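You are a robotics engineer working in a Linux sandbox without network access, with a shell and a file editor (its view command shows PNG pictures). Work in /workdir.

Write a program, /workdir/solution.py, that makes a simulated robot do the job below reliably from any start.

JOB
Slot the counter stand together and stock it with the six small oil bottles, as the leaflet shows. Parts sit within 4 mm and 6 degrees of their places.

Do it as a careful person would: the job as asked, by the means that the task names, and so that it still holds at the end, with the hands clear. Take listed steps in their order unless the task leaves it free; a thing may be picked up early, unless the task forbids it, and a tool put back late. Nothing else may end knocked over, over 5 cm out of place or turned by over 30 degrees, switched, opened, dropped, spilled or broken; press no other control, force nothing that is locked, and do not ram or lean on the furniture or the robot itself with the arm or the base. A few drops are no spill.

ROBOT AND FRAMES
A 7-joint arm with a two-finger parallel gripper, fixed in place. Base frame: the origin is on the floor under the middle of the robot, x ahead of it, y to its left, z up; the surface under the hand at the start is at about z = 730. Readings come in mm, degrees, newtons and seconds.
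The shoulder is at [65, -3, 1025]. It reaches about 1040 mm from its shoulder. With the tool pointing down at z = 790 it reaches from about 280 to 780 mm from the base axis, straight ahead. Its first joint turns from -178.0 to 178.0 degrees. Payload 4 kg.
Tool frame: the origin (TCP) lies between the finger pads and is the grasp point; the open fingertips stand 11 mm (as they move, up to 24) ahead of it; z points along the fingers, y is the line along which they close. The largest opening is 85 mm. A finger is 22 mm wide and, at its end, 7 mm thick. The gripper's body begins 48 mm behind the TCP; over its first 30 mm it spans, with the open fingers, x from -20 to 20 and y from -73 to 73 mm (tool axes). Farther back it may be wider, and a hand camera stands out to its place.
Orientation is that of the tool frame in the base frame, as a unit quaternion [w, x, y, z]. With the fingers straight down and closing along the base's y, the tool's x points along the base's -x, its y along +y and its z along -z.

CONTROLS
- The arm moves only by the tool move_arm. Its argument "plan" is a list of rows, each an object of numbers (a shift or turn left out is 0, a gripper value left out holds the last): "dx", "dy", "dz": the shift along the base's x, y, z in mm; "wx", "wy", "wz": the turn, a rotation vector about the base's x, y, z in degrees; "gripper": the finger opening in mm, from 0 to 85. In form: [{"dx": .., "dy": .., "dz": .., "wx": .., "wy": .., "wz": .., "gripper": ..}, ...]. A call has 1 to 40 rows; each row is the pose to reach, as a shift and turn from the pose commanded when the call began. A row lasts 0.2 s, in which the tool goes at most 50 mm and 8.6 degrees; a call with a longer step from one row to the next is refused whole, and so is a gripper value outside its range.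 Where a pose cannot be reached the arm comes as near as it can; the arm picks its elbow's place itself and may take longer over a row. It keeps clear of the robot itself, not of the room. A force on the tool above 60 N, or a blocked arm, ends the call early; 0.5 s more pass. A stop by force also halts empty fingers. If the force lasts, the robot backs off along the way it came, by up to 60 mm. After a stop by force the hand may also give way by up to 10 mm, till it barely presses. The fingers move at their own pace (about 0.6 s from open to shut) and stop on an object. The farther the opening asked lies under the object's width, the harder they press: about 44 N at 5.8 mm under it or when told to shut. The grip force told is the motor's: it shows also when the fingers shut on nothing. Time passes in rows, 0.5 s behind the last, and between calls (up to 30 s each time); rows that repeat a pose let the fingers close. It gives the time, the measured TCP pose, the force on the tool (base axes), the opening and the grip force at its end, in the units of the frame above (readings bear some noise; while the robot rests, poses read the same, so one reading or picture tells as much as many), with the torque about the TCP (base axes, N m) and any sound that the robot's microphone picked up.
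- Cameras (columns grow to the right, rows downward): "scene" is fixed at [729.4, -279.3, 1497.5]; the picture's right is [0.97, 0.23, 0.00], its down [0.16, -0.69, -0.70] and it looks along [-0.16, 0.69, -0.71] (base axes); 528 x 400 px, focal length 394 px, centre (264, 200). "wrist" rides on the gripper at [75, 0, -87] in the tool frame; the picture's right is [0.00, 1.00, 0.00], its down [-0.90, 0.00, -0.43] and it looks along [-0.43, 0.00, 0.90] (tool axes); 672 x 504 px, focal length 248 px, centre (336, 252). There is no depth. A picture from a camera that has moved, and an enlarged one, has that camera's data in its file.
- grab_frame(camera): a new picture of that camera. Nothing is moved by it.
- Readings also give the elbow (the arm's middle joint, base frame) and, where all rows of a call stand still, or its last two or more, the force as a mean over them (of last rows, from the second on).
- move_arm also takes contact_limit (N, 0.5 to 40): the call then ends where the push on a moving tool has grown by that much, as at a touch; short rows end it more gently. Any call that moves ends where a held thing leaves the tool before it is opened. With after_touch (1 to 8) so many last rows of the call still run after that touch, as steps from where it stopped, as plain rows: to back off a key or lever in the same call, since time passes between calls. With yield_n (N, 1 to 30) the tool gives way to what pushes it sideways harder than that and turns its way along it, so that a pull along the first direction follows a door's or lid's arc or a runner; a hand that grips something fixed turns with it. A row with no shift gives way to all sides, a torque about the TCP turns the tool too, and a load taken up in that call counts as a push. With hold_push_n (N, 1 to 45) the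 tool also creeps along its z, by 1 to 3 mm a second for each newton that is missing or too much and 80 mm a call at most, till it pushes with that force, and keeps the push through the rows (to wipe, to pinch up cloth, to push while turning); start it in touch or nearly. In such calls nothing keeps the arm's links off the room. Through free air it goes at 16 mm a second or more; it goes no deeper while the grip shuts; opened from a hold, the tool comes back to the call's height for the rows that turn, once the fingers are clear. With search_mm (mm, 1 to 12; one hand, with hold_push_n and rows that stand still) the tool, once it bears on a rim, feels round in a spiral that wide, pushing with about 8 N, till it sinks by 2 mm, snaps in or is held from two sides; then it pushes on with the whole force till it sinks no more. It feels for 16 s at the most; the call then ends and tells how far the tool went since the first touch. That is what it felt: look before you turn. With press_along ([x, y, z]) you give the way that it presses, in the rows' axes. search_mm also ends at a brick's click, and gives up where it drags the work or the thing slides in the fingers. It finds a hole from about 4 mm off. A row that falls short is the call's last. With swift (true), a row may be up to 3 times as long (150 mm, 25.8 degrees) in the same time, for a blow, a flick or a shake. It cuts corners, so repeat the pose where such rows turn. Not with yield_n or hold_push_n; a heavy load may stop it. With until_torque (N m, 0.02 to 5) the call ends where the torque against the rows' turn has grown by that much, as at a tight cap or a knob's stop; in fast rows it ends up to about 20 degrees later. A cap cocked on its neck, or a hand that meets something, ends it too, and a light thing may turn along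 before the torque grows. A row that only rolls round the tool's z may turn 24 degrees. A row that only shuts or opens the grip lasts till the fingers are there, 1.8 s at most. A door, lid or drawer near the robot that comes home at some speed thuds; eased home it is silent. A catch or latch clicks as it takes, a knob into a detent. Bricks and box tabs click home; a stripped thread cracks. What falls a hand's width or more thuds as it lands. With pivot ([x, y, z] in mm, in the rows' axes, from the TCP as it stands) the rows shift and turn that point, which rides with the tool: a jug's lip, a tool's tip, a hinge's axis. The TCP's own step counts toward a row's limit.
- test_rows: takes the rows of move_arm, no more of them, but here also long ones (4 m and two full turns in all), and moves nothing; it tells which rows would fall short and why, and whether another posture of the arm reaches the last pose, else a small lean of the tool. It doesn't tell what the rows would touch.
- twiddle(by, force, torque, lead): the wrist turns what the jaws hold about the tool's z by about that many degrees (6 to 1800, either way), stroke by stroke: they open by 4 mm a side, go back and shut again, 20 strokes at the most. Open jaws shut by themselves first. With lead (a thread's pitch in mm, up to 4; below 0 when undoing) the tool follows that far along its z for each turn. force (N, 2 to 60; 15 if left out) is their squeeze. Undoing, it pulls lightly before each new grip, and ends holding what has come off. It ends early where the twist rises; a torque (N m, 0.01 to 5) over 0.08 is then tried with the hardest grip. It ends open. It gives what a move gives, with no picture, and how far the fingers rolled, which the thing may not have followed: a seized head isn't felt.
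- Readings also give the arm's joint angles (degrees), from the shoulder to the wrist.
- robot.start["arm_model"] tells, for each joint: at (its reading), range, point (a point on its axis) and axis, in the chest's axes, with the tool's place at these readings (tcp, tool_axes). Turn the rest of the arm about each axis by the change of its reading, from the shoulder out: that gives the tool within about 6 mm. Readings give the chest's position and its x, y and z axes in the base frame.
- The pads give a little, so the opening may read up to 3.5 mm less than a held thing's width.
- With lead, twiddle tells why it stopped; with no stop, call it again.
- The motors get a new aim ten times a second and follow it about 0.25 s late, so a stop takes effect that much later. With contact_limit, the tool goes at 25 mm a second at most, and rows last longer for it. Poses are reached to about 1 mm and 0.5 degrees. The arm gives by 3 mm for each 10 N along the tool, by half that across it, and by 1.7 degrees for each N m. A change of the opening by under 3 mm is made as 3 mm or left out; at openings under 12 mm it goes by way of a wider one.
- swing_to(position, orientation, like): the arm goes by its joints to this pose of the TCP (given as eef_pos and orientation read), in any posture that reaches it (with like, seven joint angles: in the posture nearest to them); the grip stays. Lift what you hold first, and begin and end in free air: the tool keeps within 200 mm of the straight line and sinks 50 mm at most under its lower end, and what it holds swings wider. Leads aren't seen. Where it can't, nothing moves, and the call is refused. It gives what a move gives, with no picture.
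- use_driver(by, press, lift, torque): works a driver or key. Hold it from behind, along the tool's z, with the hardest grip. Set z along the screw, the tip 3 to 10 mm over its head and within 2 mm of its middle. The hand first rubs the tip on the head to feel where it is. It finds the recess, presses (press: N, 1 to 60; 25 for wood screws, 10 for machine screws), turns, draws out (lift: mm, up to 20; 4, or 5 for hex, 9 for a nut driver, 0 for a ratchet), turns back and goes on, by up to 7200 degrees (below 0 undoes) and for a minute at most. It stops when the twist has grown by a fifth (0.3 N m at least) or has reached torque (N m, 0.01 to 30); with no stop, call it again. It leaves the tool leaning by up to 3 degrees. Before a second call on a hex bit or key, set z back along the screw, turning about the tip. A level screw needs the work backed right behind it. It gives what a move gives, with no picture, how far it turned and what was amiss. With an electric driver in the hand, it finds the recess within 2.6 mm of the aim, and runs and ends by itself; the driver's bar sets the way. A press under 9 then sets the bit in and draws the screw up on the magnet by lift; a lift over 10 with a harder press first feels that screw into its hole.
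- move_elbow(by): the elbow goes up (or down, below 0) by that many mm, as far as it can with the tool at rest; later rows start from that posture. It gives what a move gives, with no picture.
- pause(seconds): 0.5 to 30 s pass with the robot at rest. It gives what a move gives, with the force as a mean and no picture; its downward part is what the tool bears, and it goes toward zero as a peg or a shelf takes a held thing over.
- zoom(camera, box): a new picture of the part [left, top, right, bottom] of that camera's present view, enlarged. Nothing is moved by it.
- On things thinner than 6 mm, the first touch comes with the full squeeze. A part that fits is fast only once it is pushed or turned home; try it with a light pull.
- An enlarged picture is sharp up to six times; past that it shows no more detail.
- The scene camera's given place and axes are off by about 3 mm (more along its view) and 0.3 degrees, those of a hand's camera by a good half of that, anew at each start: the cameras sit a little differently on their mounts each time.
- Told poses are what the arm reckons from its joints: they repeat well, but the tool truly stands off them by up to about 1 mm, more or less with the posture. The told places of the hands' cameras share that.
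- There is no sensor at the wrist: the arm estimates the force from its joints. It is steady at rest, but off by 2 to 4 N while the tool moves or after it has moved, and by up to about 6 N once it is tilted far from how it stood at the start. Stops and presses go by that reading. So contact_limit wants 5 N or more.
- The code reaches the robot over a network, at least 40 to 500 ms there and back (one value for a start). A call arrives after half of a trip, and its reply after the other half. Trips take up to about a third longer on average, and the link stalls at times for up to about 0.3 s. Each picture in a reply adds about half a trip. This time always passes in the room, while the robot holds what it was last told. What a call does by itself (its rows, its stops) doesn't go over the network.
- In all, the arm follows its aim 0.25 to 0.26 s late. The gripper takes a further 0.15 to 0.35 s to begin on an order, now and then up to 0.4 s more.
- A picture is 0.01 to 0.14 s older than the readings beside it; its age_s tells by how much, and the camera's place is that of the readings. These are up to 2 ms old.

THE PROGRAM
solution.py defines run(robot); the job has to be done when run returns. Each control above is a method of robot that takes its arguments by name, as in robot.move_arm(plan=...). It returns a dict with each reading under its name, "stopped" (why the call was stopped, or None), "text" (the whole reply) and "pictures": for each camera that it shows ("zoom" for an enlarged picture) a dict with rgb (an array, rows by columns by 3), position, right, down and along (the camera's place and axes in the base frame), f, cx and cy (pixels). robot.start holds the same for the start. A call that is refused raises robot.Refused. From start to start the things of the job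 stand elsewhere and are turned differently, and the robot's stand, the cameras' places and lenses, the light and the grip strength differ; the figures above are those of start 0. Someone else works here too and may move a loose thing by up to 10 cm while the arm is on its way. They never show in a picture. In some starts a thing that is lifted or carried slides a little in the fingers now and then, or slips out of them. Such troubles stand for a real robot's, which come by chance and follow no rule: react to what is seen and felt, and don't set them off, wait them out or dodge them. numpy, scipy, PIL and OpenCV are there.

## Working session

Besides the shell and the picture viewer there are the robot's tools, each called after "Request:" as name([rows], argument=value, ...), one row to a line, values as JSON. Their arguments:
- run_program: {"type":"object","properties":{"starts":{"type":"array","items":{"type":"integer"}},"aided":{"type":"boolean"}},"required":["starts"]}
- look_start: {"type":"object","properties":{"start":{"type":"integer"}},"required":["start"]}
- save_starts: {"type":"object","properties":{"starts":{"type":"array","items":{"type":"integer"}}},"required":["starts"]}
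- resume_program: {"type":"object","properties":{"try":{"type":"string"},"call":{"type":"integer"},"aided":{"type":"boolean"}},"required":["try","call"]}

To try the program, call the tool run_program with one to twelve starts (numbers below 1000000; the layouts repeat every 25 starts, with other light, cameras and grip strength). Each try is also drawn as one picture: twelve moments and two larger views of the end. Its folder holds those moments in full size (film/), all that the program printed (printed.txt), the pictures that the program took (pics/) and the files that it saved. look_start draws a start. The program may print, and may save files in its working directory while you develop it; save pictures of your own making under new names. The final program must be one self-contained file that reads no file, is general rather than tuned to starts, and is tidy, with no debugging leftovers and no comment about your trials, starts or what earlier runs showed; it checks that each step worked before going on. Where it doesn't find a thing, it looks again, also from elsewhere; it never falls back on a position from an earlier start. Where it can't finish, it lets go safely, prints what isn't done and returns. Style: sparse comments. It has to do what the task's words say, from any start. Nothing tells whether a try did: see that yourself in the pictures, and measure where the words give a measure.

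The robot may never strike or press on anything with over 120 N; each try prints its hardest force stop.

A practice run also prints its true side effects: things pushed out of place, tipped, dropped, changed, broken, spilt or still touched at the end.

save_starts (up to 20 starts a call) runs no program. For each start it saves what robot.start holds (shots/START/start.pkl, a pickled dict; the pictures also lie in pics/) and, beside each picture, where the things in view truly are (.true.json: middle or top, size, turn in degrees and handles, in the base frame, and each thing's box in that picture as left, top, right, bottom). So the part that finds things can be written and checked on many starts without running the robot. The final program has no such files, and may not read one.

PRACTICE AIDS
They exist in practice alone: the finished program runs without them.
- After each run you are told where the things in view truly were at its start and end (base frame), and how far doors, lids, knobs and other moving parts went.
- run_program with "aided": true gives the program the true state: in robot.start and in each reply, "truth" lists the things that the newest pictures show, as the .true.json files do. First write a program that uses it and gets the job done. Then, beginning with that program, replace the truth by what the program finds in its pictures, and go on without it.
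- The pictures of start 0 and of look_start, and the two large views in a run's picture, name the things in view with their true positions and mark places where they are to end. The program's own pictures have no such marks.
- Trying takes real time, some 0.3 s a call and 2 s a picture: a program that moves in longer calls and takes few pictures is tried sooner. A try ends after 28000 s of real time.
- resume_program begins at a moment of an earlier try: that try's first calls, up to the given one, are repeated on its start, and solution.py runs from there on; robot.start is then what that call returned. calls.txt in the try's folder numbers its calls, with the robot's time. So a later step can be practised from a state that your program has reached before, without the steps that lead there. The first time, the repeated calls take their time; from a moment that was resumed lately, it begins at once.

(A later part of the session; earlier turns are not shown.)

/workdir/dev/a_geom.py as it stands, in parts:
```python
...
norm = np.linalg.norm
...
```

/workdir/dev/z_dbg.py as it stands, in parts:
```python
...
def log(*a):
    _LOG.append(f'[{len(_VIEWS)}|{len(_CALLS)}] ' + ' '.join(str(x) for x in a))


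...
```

```bash
cd /workdir; cat dev/z_dbg.py dev/p_drop.py dev/p_A.py dev/p_B.py; cat dev/t_tumble.py dev/t_plan.py dev/lg.sh dev/vw.py
```

```text
import pickle, time
np.set_printoptions(precision=2, suppress=True, linewidth=200)
_LOG, _VIEWS, _MARKS, _TRUTH, _CALLS = [], [], [], [[]], []
_NAMES = {'stand foot': FOOT, 'side panel': PANEL, 'cross brace': BRACE, 'yellow price rail': YELLOW_RAIL,
          'green price rail': GREEN_RAIL, 'sign board': SIGN, 'bottle shelf': SHELF,
          'small palm oil bottle': YELLOW_BOTTLE, 'small coconut oil bottle': GREEN_BOTTLE}


def log(*a):
    _LOG.append(f'[{len(_VIEWS)}|{len(_CALLS)}] ' + ' '.join(str(x) for x in a))


def keep(job, view):
    _VIEWS.append((view, job.arm.reply.get('time'), job.load and job.load.shape.name, job.load and job.load.pose, job.base, job.arm.width))


def mark(view, shape, pose, others=()):
    i = [k for k, v in enumerate(_VIEWS) if v[0] is view][0]
    e = Edges(view, shape, pose, 1, others)
    _MARKS.append((i, shape.name, pose, e.pixels))


def truth(job, shape):
    return [(t['centre'], t['yaw'], t['tilt']) for t in _TRUTH[-1] if _NAMES.get(t['name']) is shape]


def off(job, shape, pose):
    d = [(np.array(c) - apply(pose, shape.middle), tilt) for c, yaw, tilt in truth(job, shape)]
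    if not d:
        return ''
    e, tilt = min(d, key=lambda d: norm(d[0]))
    return f'err {(e @ pose[:3, :3]).round(1)} tilt {tilt}'


class Spy:
    def __init__(self, robot):
        self.robot, self.start, self.Refused = robot, robot.start, robot.Refused

    def __getattr__(self, name):
        def call(**k):
            r = getattr(self.robot, name)(**k)
            _CALLS.append(name)
            if name in ('zoom', 'grab_frame'):
                _TRUTH.append(r.get('truth') or [])
            if 'sound' in r.get('text', '') or 'heard' in r.get('text', ''):
                log('   SOUND', [l for l in r['text'].splitlines() if 'sound' in l or 'heard' in l])
            return r
        return call


def dump(job):
    open('log.txt', 'w').write('\n'.join(_LOG) + '\n')
    V = [dict(rgb=cv2.imencode('.png', v.rgb.astype(np.uint8))[1], told=v.told, pose=v.pose, f=v.f, centre=v.centre, wood=v.wood, width=w,
              time=t, held=h, grip=g, base=b) for v, t, h, g, b, w in _VIEWS]
    pickle.dump((V, _MARKS), open('views.pkl', 'wb'))
    pickle.dump(_TRUTH[1:], open('truth.pkl', 'wb'))
    print([l[:90] for l in _LOG if 'TROUBLE' in l][:6], len(job.placed), 'done')
    print('views', len(V), 'time', job.arm.reply.get('time'), 'cpu', round(time.process_time()))


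def tell(job):
    job.robot.pause(seconds=2)
    r = job.robot.grab_frame(camera='scene')
    for t in r.get('truth') or []:
        if t['name'] in _NAMES and t['tilt'] > 3:
            log('   LIES', t['name'], t['centre'], t['yaw'], t['tilt'])
            print('lies', t['name'], t['centre'], t['tilt'])


def built_truth(job):
    out = []
    for t in _TRUTH[-1]:
        p = apply(inv(job.base), t['centre'])
        if t['name'] in _NAMES and t['name'] != 'stand foot' and 'bottle' not in t['name'][-6:] and abs(p[0]) < 125 and abs(p[1]) < 95:
            out.append(f"{t['name'][:2]}({p[0]:.0f},{t['centre'][2]:.0f})t{t['tilt']}")
    return ' '.join(out)
_ALL = list(STEPS)
_rng = [None]
_armed = [None]
_adv1, _run1, _travel1, _pend1 = Job.advance, Arm.run, Site.travel, Job.pending
def adv(self, seat):
    if _rng[0] is None:
        _rng[0] = np.random.default_rng(int(self.wide['rgb'].sum()) % 100000 + SEED)
    k = _ALL.index(seat)
    _armed[0] = k if k in DROPS else None
    log('X advance', k, seat.shape.name, self.tries[seat])
    try:
        _adv1(self, seat)
    finally:
        _armed[0] = None
def travel(self, goal):
    if self.load and _armed[0] is not None:
        k = _armed[0]; _armed[0] = None; DROPS.remove(k)
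        def cut(arm, poses):
            Arm.run = _run1
            n = 1 + int(_rng[0].uniform(*RANGE) * len(poses))
            _run1(arm, poses[:n])
            arm.fingers(self.grip.opening)
            log('X DROP', self.load.shape.name, n, len(poses), self.carried().middle())
            raise Slipped('dropped')
        Arm.run = cut
    _travel1(self, goal)
def pend(self):
    while True:
        seat = _pend1(self)
        if seat and _ALL.index(seat) > LAST:
            raise SystemExit
        if seat and max(self.tries[seat], self.tries[seat, 'look']) >= GIVE_UP:
            log('X GIVE UP', seat.shape.name); print('gave up', seat.shape.name)
            if _ALL.index(seat) < 5:
                raise SystemExit
            STEPS.remove(seat); self.placed.pop(seat, None)
            continue
        return seat
Job.advance, Site.travel, Job.pending = adv, travel, pend
_run0 = run
def run(robot):
    try:
        _run0(robot)
    except SystemExit:
        pass
def tell(job):
    job.robot.pause(seconds=2)
    r = job.robot.grab_frame(camera='scene')
    for t in r.get('truth') or []:
        if t['name'] in _NAMES and t['tilt'] > 6:
            log('X LIES', t['name'], t['centre'], t['yaw'], t['tilt'], 'in stand', apply(inv(job.base), t['centre']).round())
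DROPS, LAST, GIVE_UP, SEED, RANGE = [5, 6, 7, 9, 10, 12, 13], 99, 5, 0, (0, 1)
DROPS, LAST, GIVE_UP, SEED, RANGE = [0, 1, 2, 3, 4], 4, 6, 0, (0, 1)
__name__='x'
exec(open('/workdir/dev/t_plan.py').read())
k=int(sys.argv[1]); rng=np.random.default_rng(k); stats=collections.Counter()
for s in range(12):
  out=[]; t0=time.time()
  for rep in range(int(sys.argv[2])):
    job=world(s); seat=STEPS[k]; shape=seat.shape
    for st in STEPS[:k]:
        c=[t for t in job.loose if t.shape is st.shape]
        if c: job.loose.remove(c[0])
        job.done[st]=st.pose
    th=[t for t in job.loose if t.shape is shape][0]; home=th.middle()
    while True:
        t=rng.random(); p=home*t+(1-t)*job.base[:3,3]+rng.normal(0,70,3)
        th.pose=on_floor(shape,frame(*p,rng.uniform(0,360))@twist((0,0,0,rng.choice((-90,90)),0,0))@frame(*-shape.middle),TABLE)
        if all(gap(shape,th.pose,o.shape,o.pose)>1 and not th.overlaps(o) for o in job.surroundings(th)) and cv2.pointPolygonTest(job.ground,tuple(map(float,th.middle()[:2])),True)>-20: break
    th.pose=settled(th).pose; seq=''
    for _ in range(5):
        try: stage,g,pose,place=job.choose(th,seat)
        except Trouble:
            seq+='X'
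            if len(sys.argv)>3:
                oth=job.surroundings(th); ps=[(room(th.pose@t,g,oth),th.pose@t,g) for g in grips(shape) for t in turns(shape) if np.isfinite(strain(th.pose@t,g,25))]
                T=inv(job.base)@th.pose
                if ps:
                    r,p,g=max(ps,key=lambda x:x[0]); print('   ',len(ps),round(r,1),apply(T,shape.middle).round(),[(o.shape.name,round(float(room(p,g,[o])),1),round(float(gap(shape,p,o.shape,o.pose)))) for o in oth if room(p,g,[o])<2])
                else: print('    none',apply(T,shape.middle).round())
            break
        c=_LOG[-1].split()[-1]
        if stage=='seat': seq+='S'; break
        seq+=f"{stage[0] if stage=='end' or place[2,2]>.9 else 'f'}{float(c):.0f}"
        if stage=='end':
            tool=place@g.tool; n=place[:3,1]*np.sign(place[:3,1]@tool[:3,2]); pv=apply(place,shape.middle)-(0,0,107)
            place=twist(np.r_[pv,21*np.cross((0,0,1),n)])@frame(*-pv)@place
        th.pose=place
    out.append(seq); stats[seq[-1]]+=1
  print(s,' '.join(out),round(time.time()-t0),flush=True)
print(stats)
exec(open('/workdir/dev/lib.py').read()); exec(src('a_geom.py','b_shapes.py','c_vision.py','d_arm.py','e_plan.py','f_site.py','g_job.py','z_dbg.py'))
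def world(s):
    d=json.load(open(f'/workdir/shots/{s}/pics/000_scene.true.json'))
    tr=d if isinstance(d,list) else d.get('things',d)
    it=truth_items(tr); base=[p for m,p in it if m is FOOT][0]
    if [t for t in tr if t['name']=='stand foot'][0]['size'][0]<200: base=base@frame(yaw=90)
    if abs(wrap(yaw_of(base)+90-bearing(base)))>90: base=base@frame(yaw=180)
    job=Job.__new__(Job); job.base=base; job.loose=[Thing(m,p) for m,p in it if m is not FOOT]; job.racks=[]; job.done={}; job.load=None
    job.tries=collections.Counter(); job.chance=np.random.default_rng(s)
    for t in job.loose: job.note_rack(t)
    job.ground=cv2.convexHull(np.vstack([t.points() for t in job.surroundings()])[:, :2].astype(np.float32))[:,0]
    for _ in range(20):
        if not workable(job.base,8): job.base=job.base@frame(y=-8)
    return job
def lean(T): return round(np.degrees(np.arccos(-T[2,2])))
if __name__=='__main__':
    rng=np.random.default_rng(0)
    for s in range(12):
        job=world(s); out=[]; t0=time.time()
        for seat in STEPS:
            c=[t for t in job.loose if t.shape is seat.shape]
            if not c: out.append('-'); job.done[seat]=seat.pose; continue
            th=min(c,key=lambda t: norm(t.middle()-(job.base@seat.pose)[:3,3]))
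            try:
                st,g,pose,place=job.choose(th,seat); out.append(f"{st[0]}{lean(g.tool)}/{_LOG[-1].split()[-1]}")
            except Trouble: out.append('FAIL')
            job.loose.remove(th); job.done[seat]=seat.pose
        print(s,len(job.racks),' '.join(out),round(time.time()-t0))
#!/bin/bash
# lg.sh RUN [grep -E pattern]
for f in /workdir/runs/$1*/log.txt; do echo "== $f"; grep -v ' miss ' $f | grep -E "${2:-.}" | sed 's/  */ /g; s/\[ /[/g; s/ \]/]/g' | cut -c1-${3:-150}; done
import sys,pickle,cv2,numpy as np
exec(open('/workdir/dev/lib.py').read())
run=glob.glob('/workdir/runs/'+sys.argv[1]+'*')[0]; nc=int(sys.argv[2]); sc=float(sys.argv[3])
V,M=pickle.load(open(run+'/views.pkl','rb')); ims=[]
for a in sys.argv[4:]:
    i=int(a.rstrip('r'))-1; im=cv2.imdecode(V[i]['rgb'],1); im=cv2.resize(im,None,fx=sc,fy=sc,interpolation=cv2.INTER_AREA if sc<1 else cv2.INTER_CUBIC)
    if not a.endswith('r'):
        for k,n,pose,px in M:
            if k==i:
                for p in px: cv2.circle(im,tuple(np.round(((p+.5)*sc-.5)*16).astype(int)),10,(0,255,255),-1,cv2.LINE_AA,4)
    cv2.putText(im,str(i+1),(3,14),0,.5,(255,0,255)); ims.append(im)
mont(ims,nc)
```

```bash
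cd /workdir; ls runs | tail -12; dev/lg.sh 032_start35 'X |TROUBLE|stage|examined|hunt|set down|pick|sight|in hand|width' 170 | sed -n 1,90p
```

```text
030_start33
030_start34
031_start29
031_start31
031_start33
031_start34
031_start35
031_start36
032_start26
032_start27
032_start28
032_start35
== /workdir/runs/032_start35/log.txt
[16|51] X advance 0 side panel 1
[16|51] stage seat side panel 1
[16|54] pick side panel [2. 0. 81.56] lean 26 firm [57. 34. 0. 117. 50. 6. -59.]
[17|59] sight [0.07 -0.71 -0. 0. 0. 0.13] 0.96 err [-0.8 -0.3 -0.5] tilt 0
[19|64] sight [-0.22 -0.2 -0. 0. 0. 0.05] 0.98 err [-0.5 -0.1 -0.5] tilt 0
[19|65] width 8.8 [0.1 -1.8 0.5] 29.3
[19|68] X DROP side panel 4 6 [402.29 381.88 880.79]
[19|68] TROUBLE dropped ('side panel', array([402.29, 381.88, 880.79]))
[28|101] hunt side panel
[32|113] examined side panel [1.32 0.54 0.94 0.59] [400.86 381.49 854.1] [-0. 0. 1.] err [-0.3 -0.4 -0.1] tilt 0
[35|122] X advance 0 side panel 2
[35|122] stage seat side panel 2
[35|125] pick side panel [2. 0. 81.56] lean 26 firm [48. 32. 0. 118. -12. 4. 14.]
[36|130] sight [0.16 -0.39 0. 0. -0. -0.08] 0.91 err [-0.4 -0. -0.1] tilt 0
[38|135] sight [-0.11 -0.02 -0. 0. -0. -0.02] 0.97 err [-0.3 -0. -0.1] tilt 0
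[38|136] width 8.8 [-0.5 -2.4 -1.3] 29.9
[40|142] in hand [-0.03 0.2 -0.29 -0.22 0.27 -0.04] 0.97 err [-1. 0.1 0.1] tilt 0
[42|153] X advance 1 side panel 1
[42|153] stage seat side panel 1
[42|156] pick side panel [2. 0. 81.56] lean 26 firm [7. 42. 0. 96. -41. 31. 84.]
[43|161] sight [-0.3 -0.52 0. 0. 0. -0.11] 0.93 err [-0.5 0.1 -0.5] tilt 0
[45|166] sight [-0.05 -0.18 0. 0. 0. 0.07] 0.96 err [-0.5 0.3 -0.5] tilt 0
[45|167] width 8.8 [-0.1 -2. -0.5] 30.1
[45|170] X DROP side panel 2 6 [605.15 191.96 880.7]
[45|170] TROUBLE dropped ('side panel', array([605.15, 191.96, 880.7]))
[54|203] hunt side panel
[58|215] examined side panel [1.86 0.56 1.86 0.54 0.17 0.2] [516.67 244.76 754.58] [-0. -1. 0.] err [-0.5 0.6 -0.7] tilt 90
[61|224] X advance 1 side panel 2
[61|224] stage aside side panel 2
[61|227] pick side panel [78. -22.27 112.46] lean 30 [48. 52. 0. 89. 45. 43. -113.]
[62|232] sight [0.17 -0.57 0. 0. -0. -0.08] 0.92 err [-0.7 0.6 -0.1] tilt 90
[64|237] sight [-0.36 -0.3 0. -0. 0. -0.05] 0.92 err [-0.3 0.6 0.2] tilt 90
[64|238] width 22.1 [0. -0.7 0.2] 29.7
[66|244] in hand [0.19 -0.06 -0.55 0.05 -0.07 0.05] 0.91 err [-0.4 0.2 -0.7] tilt 0
[66|246] set down 0 [0.68 -0.33 -0.15] [-0.1 -1.7 0.8]
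[66|248] X advance 1 side panel 3
[66|248] stage seat side panel 3
[66|251] pick side panel [2. 0. 81.56] lean 26 firm [33. 37. 0. 112. 46. 37. -122.]
[67|256] sight [-2.09 -0.52 -0. 0. 0. 0.05] 0.92 err [-0. -0.2 0.5] tilt 0
[69|261] sight [-0.17 -0.02 -0. 0. 0. -0.05] 0.98 err [0.2 -0.2 0.5] tilt 0
[69|262] width 8.8 [-0.3 -2.8 0.7] 29.6
[71|268] in hand [0.32 -0.13 -4.55 0. 4.03 -0.07] 0.97 err [-0.6 -0.5 0.2] tilt 4
[73|279] X advance 2 cross brace 1
[73|279] stage seat cross brace 1
[73|282] pick cross brace [-4. 0. 37.22] lean 16 firm [62. 41. 0. 108. 14. 16. -27.]
[74|287] sight [0.47 -0.95 0. 0. 0. 0.26] 0.95 err [-0.4 0.3 0.] tilt 0
[76|292] sight [0.41 0.01 -0. 0. 0. -0.02] 0.96 err [-0.8 0.3 0.] tilt 0
[76|293] width 6.1 [-1.1 -2.9 0.1] 28.7
[76|296] X DROP cross brace 5 20 [330.16 450.53 905.6]
[76|296] TROUBLE dropped ('cross brace', array([330.16, 450.53, 905.6]))
[76|299] X LIES cross brace [339.0, 422.0, 756.0] 50.0 90 in stand [-189. -8. 26.]
[85|329] hunt cross brace
[89|341] examined cross brace [1.78 1.49 1.78 1.48 0.12 0.1] [338.73 422.23 756.88] [-0. 1. -0.] err [-0. -0.9 0.4] tilt 90
[92|350] X advance 2 cross brace 2
[92|350] stage end cross brace 2
[92|353] pick cross brace [53.39 -22.87 18.] lean 22 [59. 36. 0. 127. 147. 6. -156.]
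[93|358] sight [0.01 0.38 -0. 0. -0. -0.04] 0.98 err [-0. 0.9 -0.] tilt 90
[95|363] sight [0.1 -0.1 -0. 0. 0. 0.02] 0.98 err [-0.1 0.9 0.1] tilt 90
[95|364] width 36.0 [0.5 -2. -1.2] 29.9
[97|370] in hand [0.54 -0.46 1.39 0.04 0.08 0.35] 0.98 err [0.5 0.4 0.3] tilt 90
[97|372] set down 0 [-0.27 0.17 0.09] [-0.5 -4.6 1.2]
[101|391] examined cross brace [1.6 1.42 1.1 0.9] [307.72 423.1 848.] [0.93 -0.37 -0.] err [-0.1 -0.3 -0.1] tilt 90
[101|391] X advance 2 cross brace 3
[101|391] stage aside cross brace 3
[101|394] pick cross brace [-11.25 0. 35.83] lean 49 [85. 35. 0. 133. 111. 44. -136.]
[102|400] sight [0.29 0.55 -0. -0. 0. -0.69] 0.95 err [0. -0. 0.4] tilt 90
[104|405] sight [-0.13 0.08 -0. -0. -0. 0.72] 0.47 err [0. 0.1 0.5] tilt 90
[104|407] TROUBLE the cross brace was not gripped None
[113|437] hunt cross brace
[117|449] examined cross brace [0. -0.] [964.17 -271.48 891.21] [0.01 -0.98 0.22] err [-699.8 -110.9 -642.4] tilt 90
[121|461] examined cross brace [0.3 0.29 1.21 1.23] [304.8 425.86 858.11] [0.93 -0.37 -0.] err [-11. -0.2 -0.1] tilt 90
[121|461] hunt yellow rail
[125|473] examined yellow rail [0.56 0.44 0.65 0.93 0.08 0.04] [299.28 478.71 756.26] [0. 0.01 1.] err [0.7 0.3 -0.3] tilt 0
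[129|485] examined yellow rail [0.96 0.86 0.81 0.76 -0.01 0.05] [299.08 478.86 756.36] [0. 0. 1.] err [-0.7 -0.5 -0.4] tilt 0
[133|497] examined yellow rail [0.95 0.87 0.82 0.95 0.03 0.01] [299.05 478.84 756.76] [0. -0. 1.] err [-0.7 -0.5 -0.8] tilt 0
[137|509] examined yellow rail [0.93 0.85 0.81 0.72 0.02 0.07] [299.21 478.79 756.42] [0. -0. 1.] err [-0.7 -0.4 -0.4] tilt 0
[140|518] X advance 2 cross brace 4
[140|518] stage aside cross brace 4
[140|521] pick cross brace [-8.75 0. 37.07] lean 58 [88. 41. 0. 140. 124. 58. -154.]
[141|528] sight [0.06 0.84 0. 0. -0. 0.05] 0.94 err [11. 0.2 0.8] tilt 90
[143|533] sight [-0.16 -0.18 0. 0. -0. 0.28] 0.66 err [11. 0.3 0.6] tilt 90
[143|534] width 6.1 [0.3 -2. 1.9] 28.9
[145|540] in hand [1.42 0.41 -0.01 -1.22 0.5 1.02] 0.94 err [12.2 -0.8 1.1] tilt 1
[145|542] set down 0 [-0.38 1.66 33.8] [-1.6 -3. 1.1]
[145|545] set down 1 [-0.99 0.84 33.3] [-0.3 -0.2 -0.5]
[145|548] set down -1 [1.13 0.87 33.3] [2.2 -1. 0.3]
[145|551] set down 2 [-1.3 0.33 33.4] [-1.3 -3.8 0.5]
[145|554] set down -2 [1.44 1.48 33.1] [0.2 -2.1 0.]
[145|557] set down 3.5 [-2.87 -0.89 32.8] [1.7 -2.3 -1.1]
```

```bash
cd /workdir; python dev/vw.py 032_start35 3 0.7 98 99 101 103 104 124 
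```

```text
(no output)
```

View /tmp/m.png

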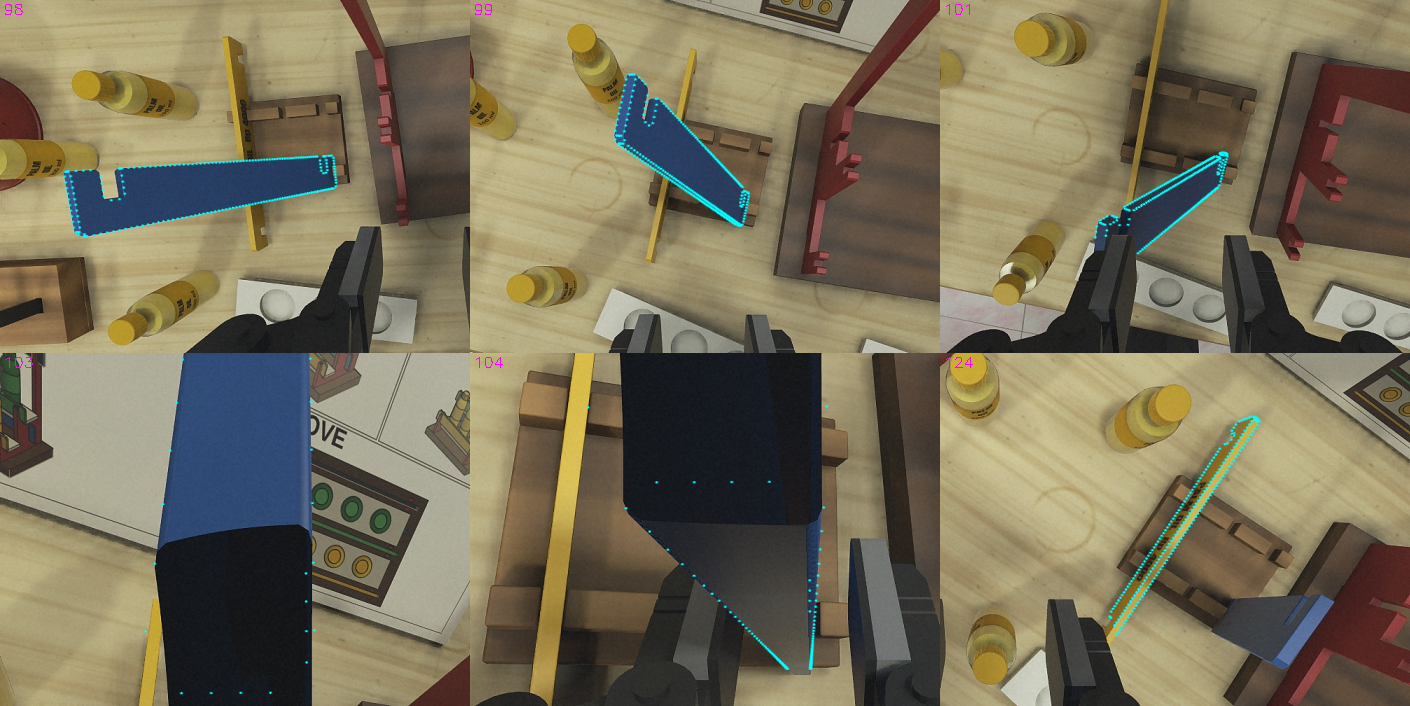

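```bash
cd /workdir; cat > /tmp/mer.py <<'E'
import glob,re,collections,numpy as np
D=collections.defaultdict(list)
for f in sorted(glob.glob('/workdir/runs/0[23]*/log.txt')):
    if int(f.split('/')[-2][:3])<24: continue
    for l in open(f):
        m=re.search(r'(found|weak) ([a-z ]+) ([\d.]+) \[.*err \[(.*?)\]',l)
        if m:
            e=np.array(m[4].split(),float); D[m[2],np.linalg.norm(e)<4].append(float(m[3]))
        m=re.search(r'examined ([a-z ]+) \[(.*?)\].*err \[(.*?)\]',l)
        if m:
            e=np.array(m[3].split(),float); D['EX '+m[1],np.linalg.norm(e)<4].append(max(map(float,m[2].split())))
for k in sorted(D):
    v=np.sort(D[k]); print(k,len(v),v[:7] if k[1] else v[::-1][:7],np.median(v))
E
python /tmp/mer.py; dev/lg.sh 032_start35 'yellow rail' | head -12
```

```text
('EX cross brace', np.False_) 29 [1.37 1.23 0.79 0.75 0.74 0.73 0.7 ] 0.41
('EX cross brace', np.True_) 9 [0.93 1.07 1.08 1.38 1.46 1.6  1.7 ] 1.46
('EX green rail', np.False_) 1 [1.4] 1.4
('EX shelf', np.True_) 10 [1.48 1.61 1.62 1.62 1.65 1.74 1.75] 1.6949999999999998
('EX side panel', np.True_) 7 [1.15 1.17 1.21 1.26 1.32 1.38 1.86] 1.26
('EX sign board', np.False_) 14 [0.99 0.93 0.68 0.55 0.5  0.37 0.31] 0.305
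('EX sign board', np.True_) 16 [0.7  0.82 0.84 0.86 0.88 0.88 0.88] 0.895
('EX yellow rail', np.False_) 3 [0.69 0.63 0.08] 0.63
('EX yellow rail', np.True_) 24 [0.81 0.83 0.89 0.9  0.93 0.93 0.94] 0.955
('cross brace', np.False_) 2 [0.9  0.87] 0.885
('cross brace', np.True_) 72 [1.23 1.23 1.32 1.43 1.44 1.52 1.57] 1.66
('foot', np.False_) 6 [1.42 1.41 1.41 1.41 1.41 1.41] 1.41
('foot', np.True_) 28 [1.18 1.19 1.3  1.33 1.35 1.35 1.35] 1.6549999999999998
('green bottle', np.False_) 26 [1.53 0.95 0.93 0.93 0.92 0.92 0.9 ] 0.835
('green bottle', np.True_) 412 [1.29 1.33 1.33 1.36 1.36 1.36 1.37] 1.56
('green rail', np.False_) 3 [1.04 1.04 0.94] 1.04
('green rail', np.True_) 134 [0.93 0.97 1.19 1.2  1.2  1.21 1.21] 1.57
('shelf', np.False_) 55 [1.01 0.99 0.96 0.95 0.94 0.94 0.93] 0.89
('shelf', np.True_) 154 [0.81 0.81 0.81 0.84 0.85 0.86 0.86] 1.75
('side panel', np.False_) 10 [1.3  1.26 1.18 1.14 1.04 1.03 1.  ] 1.0350000000000001
('side panel', np.True_) 119 [1.15 1.21 1.21 1.22 1.22 1.23 1.24] 1.43
('sign board', np.True_) 140 [0.99 1.02 1.03 1.08 1.09 1.12 1.12] 1.3
('yellow bottle', np.False_) 8 [1.76 1.72 0.91 0.88 0.87 0.86 0.83] 0.875
('yellow bottle', np.True_) 395 [1.2  1.29 1.38 1.4  1.41 1.42 1.43] 1.67
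('yellow rail', np.False_) 12 [1.1  1.09 1.08 1.08 1.08 1.06 1.06] 1.06
('yellow rail', np.True_) 125 [1.08 1.09 1.15 1.18 1.19 1.25 1.25] 1.46
== /workdir/runs/032_start35/log.txt
[12|39] found yellow rail 1.42 [299.06 478.73 742.] 47 err [-0.6 -0.4 0.] tilt 0
[16|51] found yellow rail 1.42 [299.02 478.86 742.] 47 err [-0.6 -0.6 0.] tilt 0
[24|89] found yellow rail 1.34 [298.78 478.61 742.] 47 err [-0.3 -0.6 0.] tilt 0
[28|101] found yellow rail 1.38 [298.82 478.73 742.] 47 err [-0.4 -0.6 0.] tilt 0
[50|191] found yellow rail 1.35 [298.7 478.7 742.] 47 err [-0.3 -0.7 0.] tilt 0
[54|203] found yellow rail 1.39 [298.77 478.86 742.] 47 err [-0.5 -0.7 0.] tilt 0
[81|317] found yellow rail 1.31 [298.43 478.6 742.] 48 err [-0.1 -0.8 0.] tilt 0
[85|329] found yellow rail 1.36 [298.76 478.82 742.] 47 err [-0.4 -0.7 0.] tilt 0
[109|425] weak yellow rail 1.08 [298.56 478.42 742.] 48 err [-0. -0.6 0.] tilt 0
[113|437] weak yellow rail 1.19 [298.56 478.75 742.] 47 err [-0.3 -0.8 0.] tilt 0
[121|461] hunt yellow rail
```

```bash
cd /workdir; dev/lg.sh 032_start2[678] 'shelf|sign' 170 | grep -E 'X |examined|TROUBLE|==' | head -50
```

```text
== /workdir/runs/032_start26/log.txt
[100|410] X advance 3 shelf 1
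[103|427] X DROP shelf 4 9 [446.96 268.4 831.8]
[103|427] TROUBLE dropped ('shelf', array([446.96, 268.4 , 831.8]))
[131|517] X advance 3 shelf 2
[131|517] TROUBLE there is no way to hold the shelf None
[155|592] X advance 3 shelf 3
[155|592] TROUBLE there is no way to hold the shelf None
[179|667] X advance 3 shelf 4
[179|667] TROUBLE there is no way to hold the shelf None
[203|742] X advance 3 shelf 5
[203|742] TROUBLE there is no way to hold the shelf None
[227|817] X advance 3 shelf 6
[227|817] TROUBLE there is no way to hold the shelf None
[227|817] X GIVE UP shelf
== /workdir/runs/032_start27/log.txt
[62|228] examined sign board [0.03 -0.04 -0.25 -0.32 -0.24 -0.25] [274.6 49.32 810.07] [0.35 -0.9 -0.27] err [354.4 181.5 2.8] tilt 0
[66|240] examined sign board [1. 0.94 0.95 1. 0.01 0.14] [664.5 108.4 770.21] [0. 0. 1.] err [-2.2 -0.2 -1.2] tilt 0
[70|252] examined sign board [0.01 -0.03 0.2 0.36 0.5 0.31] [1150.23 -74.62 881.8] [-0.65 0.75 0.11] err [-317.7 -424.3 -19.4] tilt 0
[74|264] examined sign board [0.98 0.93 0.93 0.55] [664.84 108.38 770.15] [0. -0. 1.] err [2. 0.4 -1.1] tilt 0
[78|276] examined sign board [1. 0.95 0.67 0.67 0.33 0.3] [664.76 108.55 770.21] [-0. -0. 1.] err [1.9 0.2 -1.2] tilt 0
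[127|486] X advance 3 shelf 1
[130|503] X DROP shelf 13 27 [457.76 196.72 881.3]
[130|503] TROUBLE dropped ('shelf', array([457.76, 196.72, 881.3]))
[130|506] X LIES bottle shelf [452.0, 215.0, 756.0] 48.0 12 in stand [57. -96. 26.]
[143|548] examined shelf [1.69 1.77 1.77 1.7 -0.12 -0.02] [450.72 213.04 755.75] [0.21 -0.05 0.98] err [2.3 0.4 -0.2] tilt 12
[150|590] X advance 3 shelf 2
[150|590] TROUBLE there is no way to hold the shelf None
[163|632] examined shelf [1.76 1.67 1.76 1.67 -0.02 -0.04] [450.69 212.91 756.] [-0.21 0.05 0.98] err [-1. -0.5 -0.2] tilt 12
[166|641] X advance 3 shelf 3
[166|641] TROUBLE there is no way to hold the shelf None
[179|683] examined shelf [1.69 1.75 1.75 1.69 0.02 0.05] [450.8 213.13 755.92] [0.21 -0.05 0.98] err [0.8 0.4 -0.1] tilt 12
[182|692] X advance 3 shelf 4
[182|692] TROUBLE there is no way to hold the shelf None
[195|734] examined shelf [1.75 1.68 1.68 1.75 0.08 0.04] [450.72 213.06 755.67] [-0.21 0.05 0.98] err [-0.9 -0.4 0.2] tilt 12
[198|743] X advance 3 shelf 5
[198|743] TROUBLE there is no way to hold the shelf None
[211|785] examined shelf [1.74 1.64 1.74 1.64 -0.06 0.07] [450.74 212.96 756.14] [-0.21 0.05 0.98] err [-0.9 -0.5 -0.3] tilt 12
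[214|794] X advance 3 shelf 6
[214|794] TROUBLE there is no way to hold the shelf None
[214|794] X GIVE UP shelf
== /workdir/runs/032_start28/log.txt
[101|409] X advance 3 shelf 1
[104|426] X DROP shelf 11 11 [487.96 230.16 877.7]
[104|426] TROUBLE dropped ('shelf', array([487.96, 230.16, 877.7]))
[104|429] X LIES bottle shelf [488.0, 228.0, 790.0] -31.0 48 in stand [1. -49. 60.]
[117|471] examined shelf [1.55 1.62 1.58 1.49 0.42 0.48] [487.84 227.65 792.56] [0. -0.66 -0.75] err [0. 2. 1.7] tilt 48
[120|480] X advance 3 shelf 2
[120|480] TROUBLE there is no way to hold the shelf None
[133|522] examined shelf [1.62 1.46 1.47 1.62 0.43 0.49] [487.69 227.77 792.35] [0.01 -0.66 -0.75] err [-0.2 1.8 1.5] tilt 48
```

```bash
cd /workdir; for f in runs/0[123]*/log.txt; do n=$(grep -c 'left the tool' $f); p=$(grep -c ' width ' $f); echo -n "$(basename $(dirname $f) | sed 's/_start/:/')=$n/$p "; done; echo; grep -h -A1 'TROUBLE a part slipped' runs/0[123]*/log.txt | grep -v '^--' | grep -E 'TROUBLE|LIES' | cut -c1-130 | sed 's/  */ /g' | head -50; dev/lg.sh 03 'examined' 170 | awk -F'err' '{print}' | grep -E 'sign|rail' | python3 -c "
import sys,re
for l in sys.stdin:
    m=re.search(r'examined ([a-z ]+) \[(.*?)\].*err \[(.*?)\]',l); e=list(map(float,m[3].split()))
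    if max(map(float,m[2].split()))>.75 and max(map(abs,e))>3: print(l.strip())"
```

```text
010:1=0/4 012:1=1/10 013:0=0/3 013:2=0/13 013:4=1/5 013:7=0/0 015:0=0/2 015:7=1/5 016:0=0/6 016:1=0/17 016:2=0/14 016:7=0/16 021:0=2/14 021:1=1/5 021:2=2/16 021:3=1/15 021:4=2/15 021:7=0/14 022:1=0/3 022:2=0/1 022:3=0/3 022:5=0/3 023:1=0/3 023:3=0/3 023:6=0/3 023:8=0/3 024:25=0/3 024:26=0/3 024:28=0/3 024:30=0/3 024:31=0/3 024:33=0/3 026:26=0/11 026:28=0/5 027:25=0/3 027:28=0/3 028:25=0/3 028:28=0/3 029:25=0/4 029:26=0/3 029:28=0/3 029:30=0/3 029:31=0/4 029:33=0/6 030:27=0/14 030:29=2/19 030:31=0/14 030:32=0/15 030:33=0/15 030:34=0/17 031:29=0/3 031:31=0/3 031:33=0/3 031:34=0/3 031:35=0/3 031:36=0/3 032:26=0/9 032:27=0/7 032:28=0/8 032:35=0/10 
[76|269] TROUBLE a part slipped out of the fingers ('shelf', array([318.73, 232.2 , 850. ]))
[86|374] TROUBLE a part slipped out of the fingers ('green bottle', array([822.43, 233.85, 812.48]))
[108|486] TROUBLE a part slipped out of the fingers ('yellow bottle', array([342.87, 674.66, 754.41]))
[53|219] TROUBLE a part slipped out of the fingers ('shelf', array([527.94, 420.16, 814.67]))
[60|238] TROUBLE a part slipped out of the fingers ('shelf', array([363.01, 206.27, 754.2 ]))
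[102|429] TROUBLE a part slipped out of the fingers ('green bottle', array([665.48, -16.06, 754.5 ]))
[70|318] TROUBLE a part slipped out of the fingers ('green bottle', array([753.65, 6.19, 754.5 ]))
[45|200] TROUBLE a part slipped out of the fingers ('shelf', array([338.61, 274.55, 752. ]))
[125|566] TROUBLE a part slipped out of the fingers ('sign board', array([681.01, 186.54, 941.89]))
[120|632] TROUBLE a part slipped out of the fingers ('green bottle', array([896.27, 58.07, 812.15]))
[144|744] TROUBLE a part slipped out of the fingers ('yellow bottle', array([212.4 , 412.9 , 809.95]))
```

```bash
cd /workdir; sed -i 's/job\.done/job.placed/g' dev/t_plan.py dev/t_tumble.py; sed -i 's/job.tries=collections.Counter();/job.tries=collections.Counter(); job.failed=collections.Counter();/' dev/t_plan.py; nproc; cat dev/lib.py | head -30; for k in 2 5 6 7 10 13; do (timeout 550 python dev/t_tumble.py $k 3 > /tmp/tt_$k.txt 2>&1 &) ; done; sleep 200; tail -n 14 /tmp/tt_*.txt
```

```text
2
import sys,pickle,json,glob,os
from PIL import Image
def src(*names):
    return ''.join(open('/workdir/dev/'+n).read() for n in names)
def draw(view,items,sc=1):
    im=cv2.resize(view.rgb.astype(np.uint8),None,fx=sc,fy=sc,interpolation=cv2.INTER_CUBIC)
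    for shape,pose in items:
        e=Edges(view,shape,pose,1)
        for p in e.pixels: cv2.circle(im,tuple(np.round(((p+.5)*sc-.5)*16).astype(int)),12,(255,0,255),-1,cv2.LINE_AA,4)
    return im
def mont(ims,nc,out='/tmp/m.png'):
    h=max(i.shape[0] for i in ims); w=max(i.shape[1] for i in ims)
    W=np.zeros((h*((len(ims)+nc-1)//nc),w*nc,3),np.uint8)
    for k,i in enumerate(ims):
        if i.ndim==2: i=np.dstack([i]*3)
        W[(k//nc)*h:(k//nc)*h+i.shape[0],(k%nc)*w:(k%nc)*w+i.shape[1]]=i
    Image.fromarray(W).save(out)
def loadpic(path):
    d=json.load(open(path.replace('.png','.json'))); d['rgb']=np.array(Image.open(path).convert('RGB')); return d
def truth_items(tr):
    out=[]
    for t in tr:
        n=t['name']; c=t['centre']; z=t['foot_top_z'][0]
        m={'stand foot':FOOT,'side panel':PANEL,'cross brace':BRACE,'yellow price rail':YELLOW_RAIL,'green price rail':GREEN_RAIL,'sign board':SIGN,'bottle shelf':SHELF,'small palm oil bottle':YELLOW_BOTTLE,'small coconut oil bottle':GREEN_BOTTLE}.get(n)
        if m: out.append((m,frame(c[0],c[1],z,t['yaw']+(90 if m is PANEL else 0))))
    return out
==> /tmp/tt_10.txt <==
0 X a7S a6S 4
1 X a8S a12S 4
2 X X X 4
3 X a10S a8S 5
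4 a8S a10S a6S 4
5 a9S a7S a8S 5
6 a10S a9S X 4
7 a5S a7S X 3
8 a5S a8S a8S 4
9 a8S a7S a5S 4
10 a9S X a7S 4
11 a9S a5S a6S 4
Counter({'S': 27, 'X': 9})

==> /tmp/tt_13.txt <==
0 e9a11S X e6a11S 11
1 e7a9S X f9f6f4e5a10 14
2 e8a6S e6a6S e7a6S 11
3 e7a7S e8a7S e5a7S 12
4 X X X 3
5 X e6a6S X 4
6 e8a10S e8a10S e6a6S 8
7 e7a9S e8a9S e6a9S 7
8 e9a6S X X 4
9 e7a10S e6a7S e6a4S 6
10 e4a11S e4a9S e6a9S 5
11 e5a5S e5a9S e6a5S 4
Counter({'S': 26, 'X': 9, '0': 1})

==> /tmp/tt_2.txt <==
0 X X X 5
1 X e5a9S X 7
2 X X X 5
3 X e9a11S e10a11S 6
4 X e5a4S e6a4S 6
5 X e4a7S e8a8a8a6a5 11
6 e6a9S X e6a9S 12
7 e6a6S e6a4S X 6
8 e9a6S e6a6S e4a11S 5
9 e8a4S e5a11S X 5
10 X e14a7S e9a7S 6
11 e10a7S e11a11S X 5
Counter({'S': 19, 'X': 16, '5': 1})

==> /tmp/tt_5.txt <==
0 X f7e5a8S X 8
1 f5e4a7S e7a6S e6a6S 10
2 f4e6a7S e8a6S e8a6S 12
3 e6a6S e11a10S e5a10S 10
4 f6e4a2S e8a2S e6a2S 7
5 e5a5S e7a5S X 6
6 e4a6S X e6a6S 5
7 e4a4S e5a8S e5a5S 6
8 e8a11S e5a6S e5a11S 5
9 f8e6a8S X e9a4S 6
10 e7a12S e5a12S f5e4a12S 7
11 X f7e4a6S e4a6S 4
Counter({'S': 30, 'X': 6})

==> /tmp/tt_6.txt <==
0 e8a9S f3e5a8S f5e5a8S 16
1 X e8a5S X 5
2 f7e5a6S e10a6S X 8
3 e4a10S e8a6S e7a6S 10
4 e10a2S e6a2S e4a11S 6
5 e6a6S f6e4a6S X 8
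6 e4a6S e6a6S e7a6S 6
7 e4a5S e4a5S e5a4S 8
8 e6a12S e3a12S e4a6S 6
9 e7a4S e10a4S e4a4S 5
10 e4a12S e6a12S e9a6S 6
11 e7a11S X e7a6S 4
Counter({'S': 31, 'X': 5})

==> /tmp/tt_7.txt <==
0 a12S a13S a11S 5
1 a8S X a11S 5
2 a9S X X 4
3 a9S X a9S 5
4 a6S a7S a13S 5
5 X a10S a16S 5
6 a7S a12S X 3
7 a11S X a13S 3
8 a7S a12S X 4
9 X a10S X 5
10 a10S a9S a10S 5
11 a11S a8S X 3
Counter({'S': 25, 'X': 11})
```

```bash
cd /workdir; (python dev/t_tumble.py 7 3 v > /tmp/tt_7.txt 2>&1 &); python dev/t_tumble.py 13 3 v > /tmp/tt_13.txt 2>&1; grep -h '^  ' /tmp/tt_7.txt | sed 's/  */ /g'| cut -c1-150; echo; grep -h '^  ' /tmp/tt_13.txt | sed 's/  */ /g' | cut -c1-150
```

```text
 23 -0.1 [ 148. -157. 19.] [('foot', -0.1, 12)]
 3 12.0 [381. -28. 19.] []
 22 -3.0 [346. -60. 19.] [('sign board', -3.0, 6)]
 2 -3.8 [336. -63. 19.] [('sign board', -3.8, 30)]
 2 -8.0 [363. -99. 19.] [('green bottle', -8.0, 12)]
 2 -2.1 [185. 144. 19.] [('sign board', -2.1, 30)]
 none [211. 41. 19.]
 23 -1.1 [ 136. -157. 19.] [('sign board', -1.1, 19)]
 15 -3.6 [191. 111. 19.] [('sign board', -3.6, 11), ('side panel', -7.2, 30), ('cross brace', -11.6, 30), ('shelf', -11.5, 30), ('green rail', -15.5, 
 none [346. 76. 19.]
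 23 0.6 [ 149. -145. 19.] [('foot', 0.6, 19), ('side panel', -3.9, 26), ('yellow rail', -7.9, 30)]

 none [-33. 185. 3.]
 none [101. 143. 3.]
 6 -1.7 [-125. 249. 3.] [('rack', -1.7, 10), ('side panel', -30.9, 30), ('shelf', -7.5, 30), ('green bottle', -17.9, 30)]
 13 -1.0 [ 34. -140. 3.] [('rack', -1.0, 12), ('foot', -6.8, 15), ('yellow rail', -8.3, 30)]
 none [-70. 334. 3.]
 none [362. 70. 3.]
 none [239. 137. 3.]
 none [159. 141. 3.]
 none [285. 32. 3.]
```

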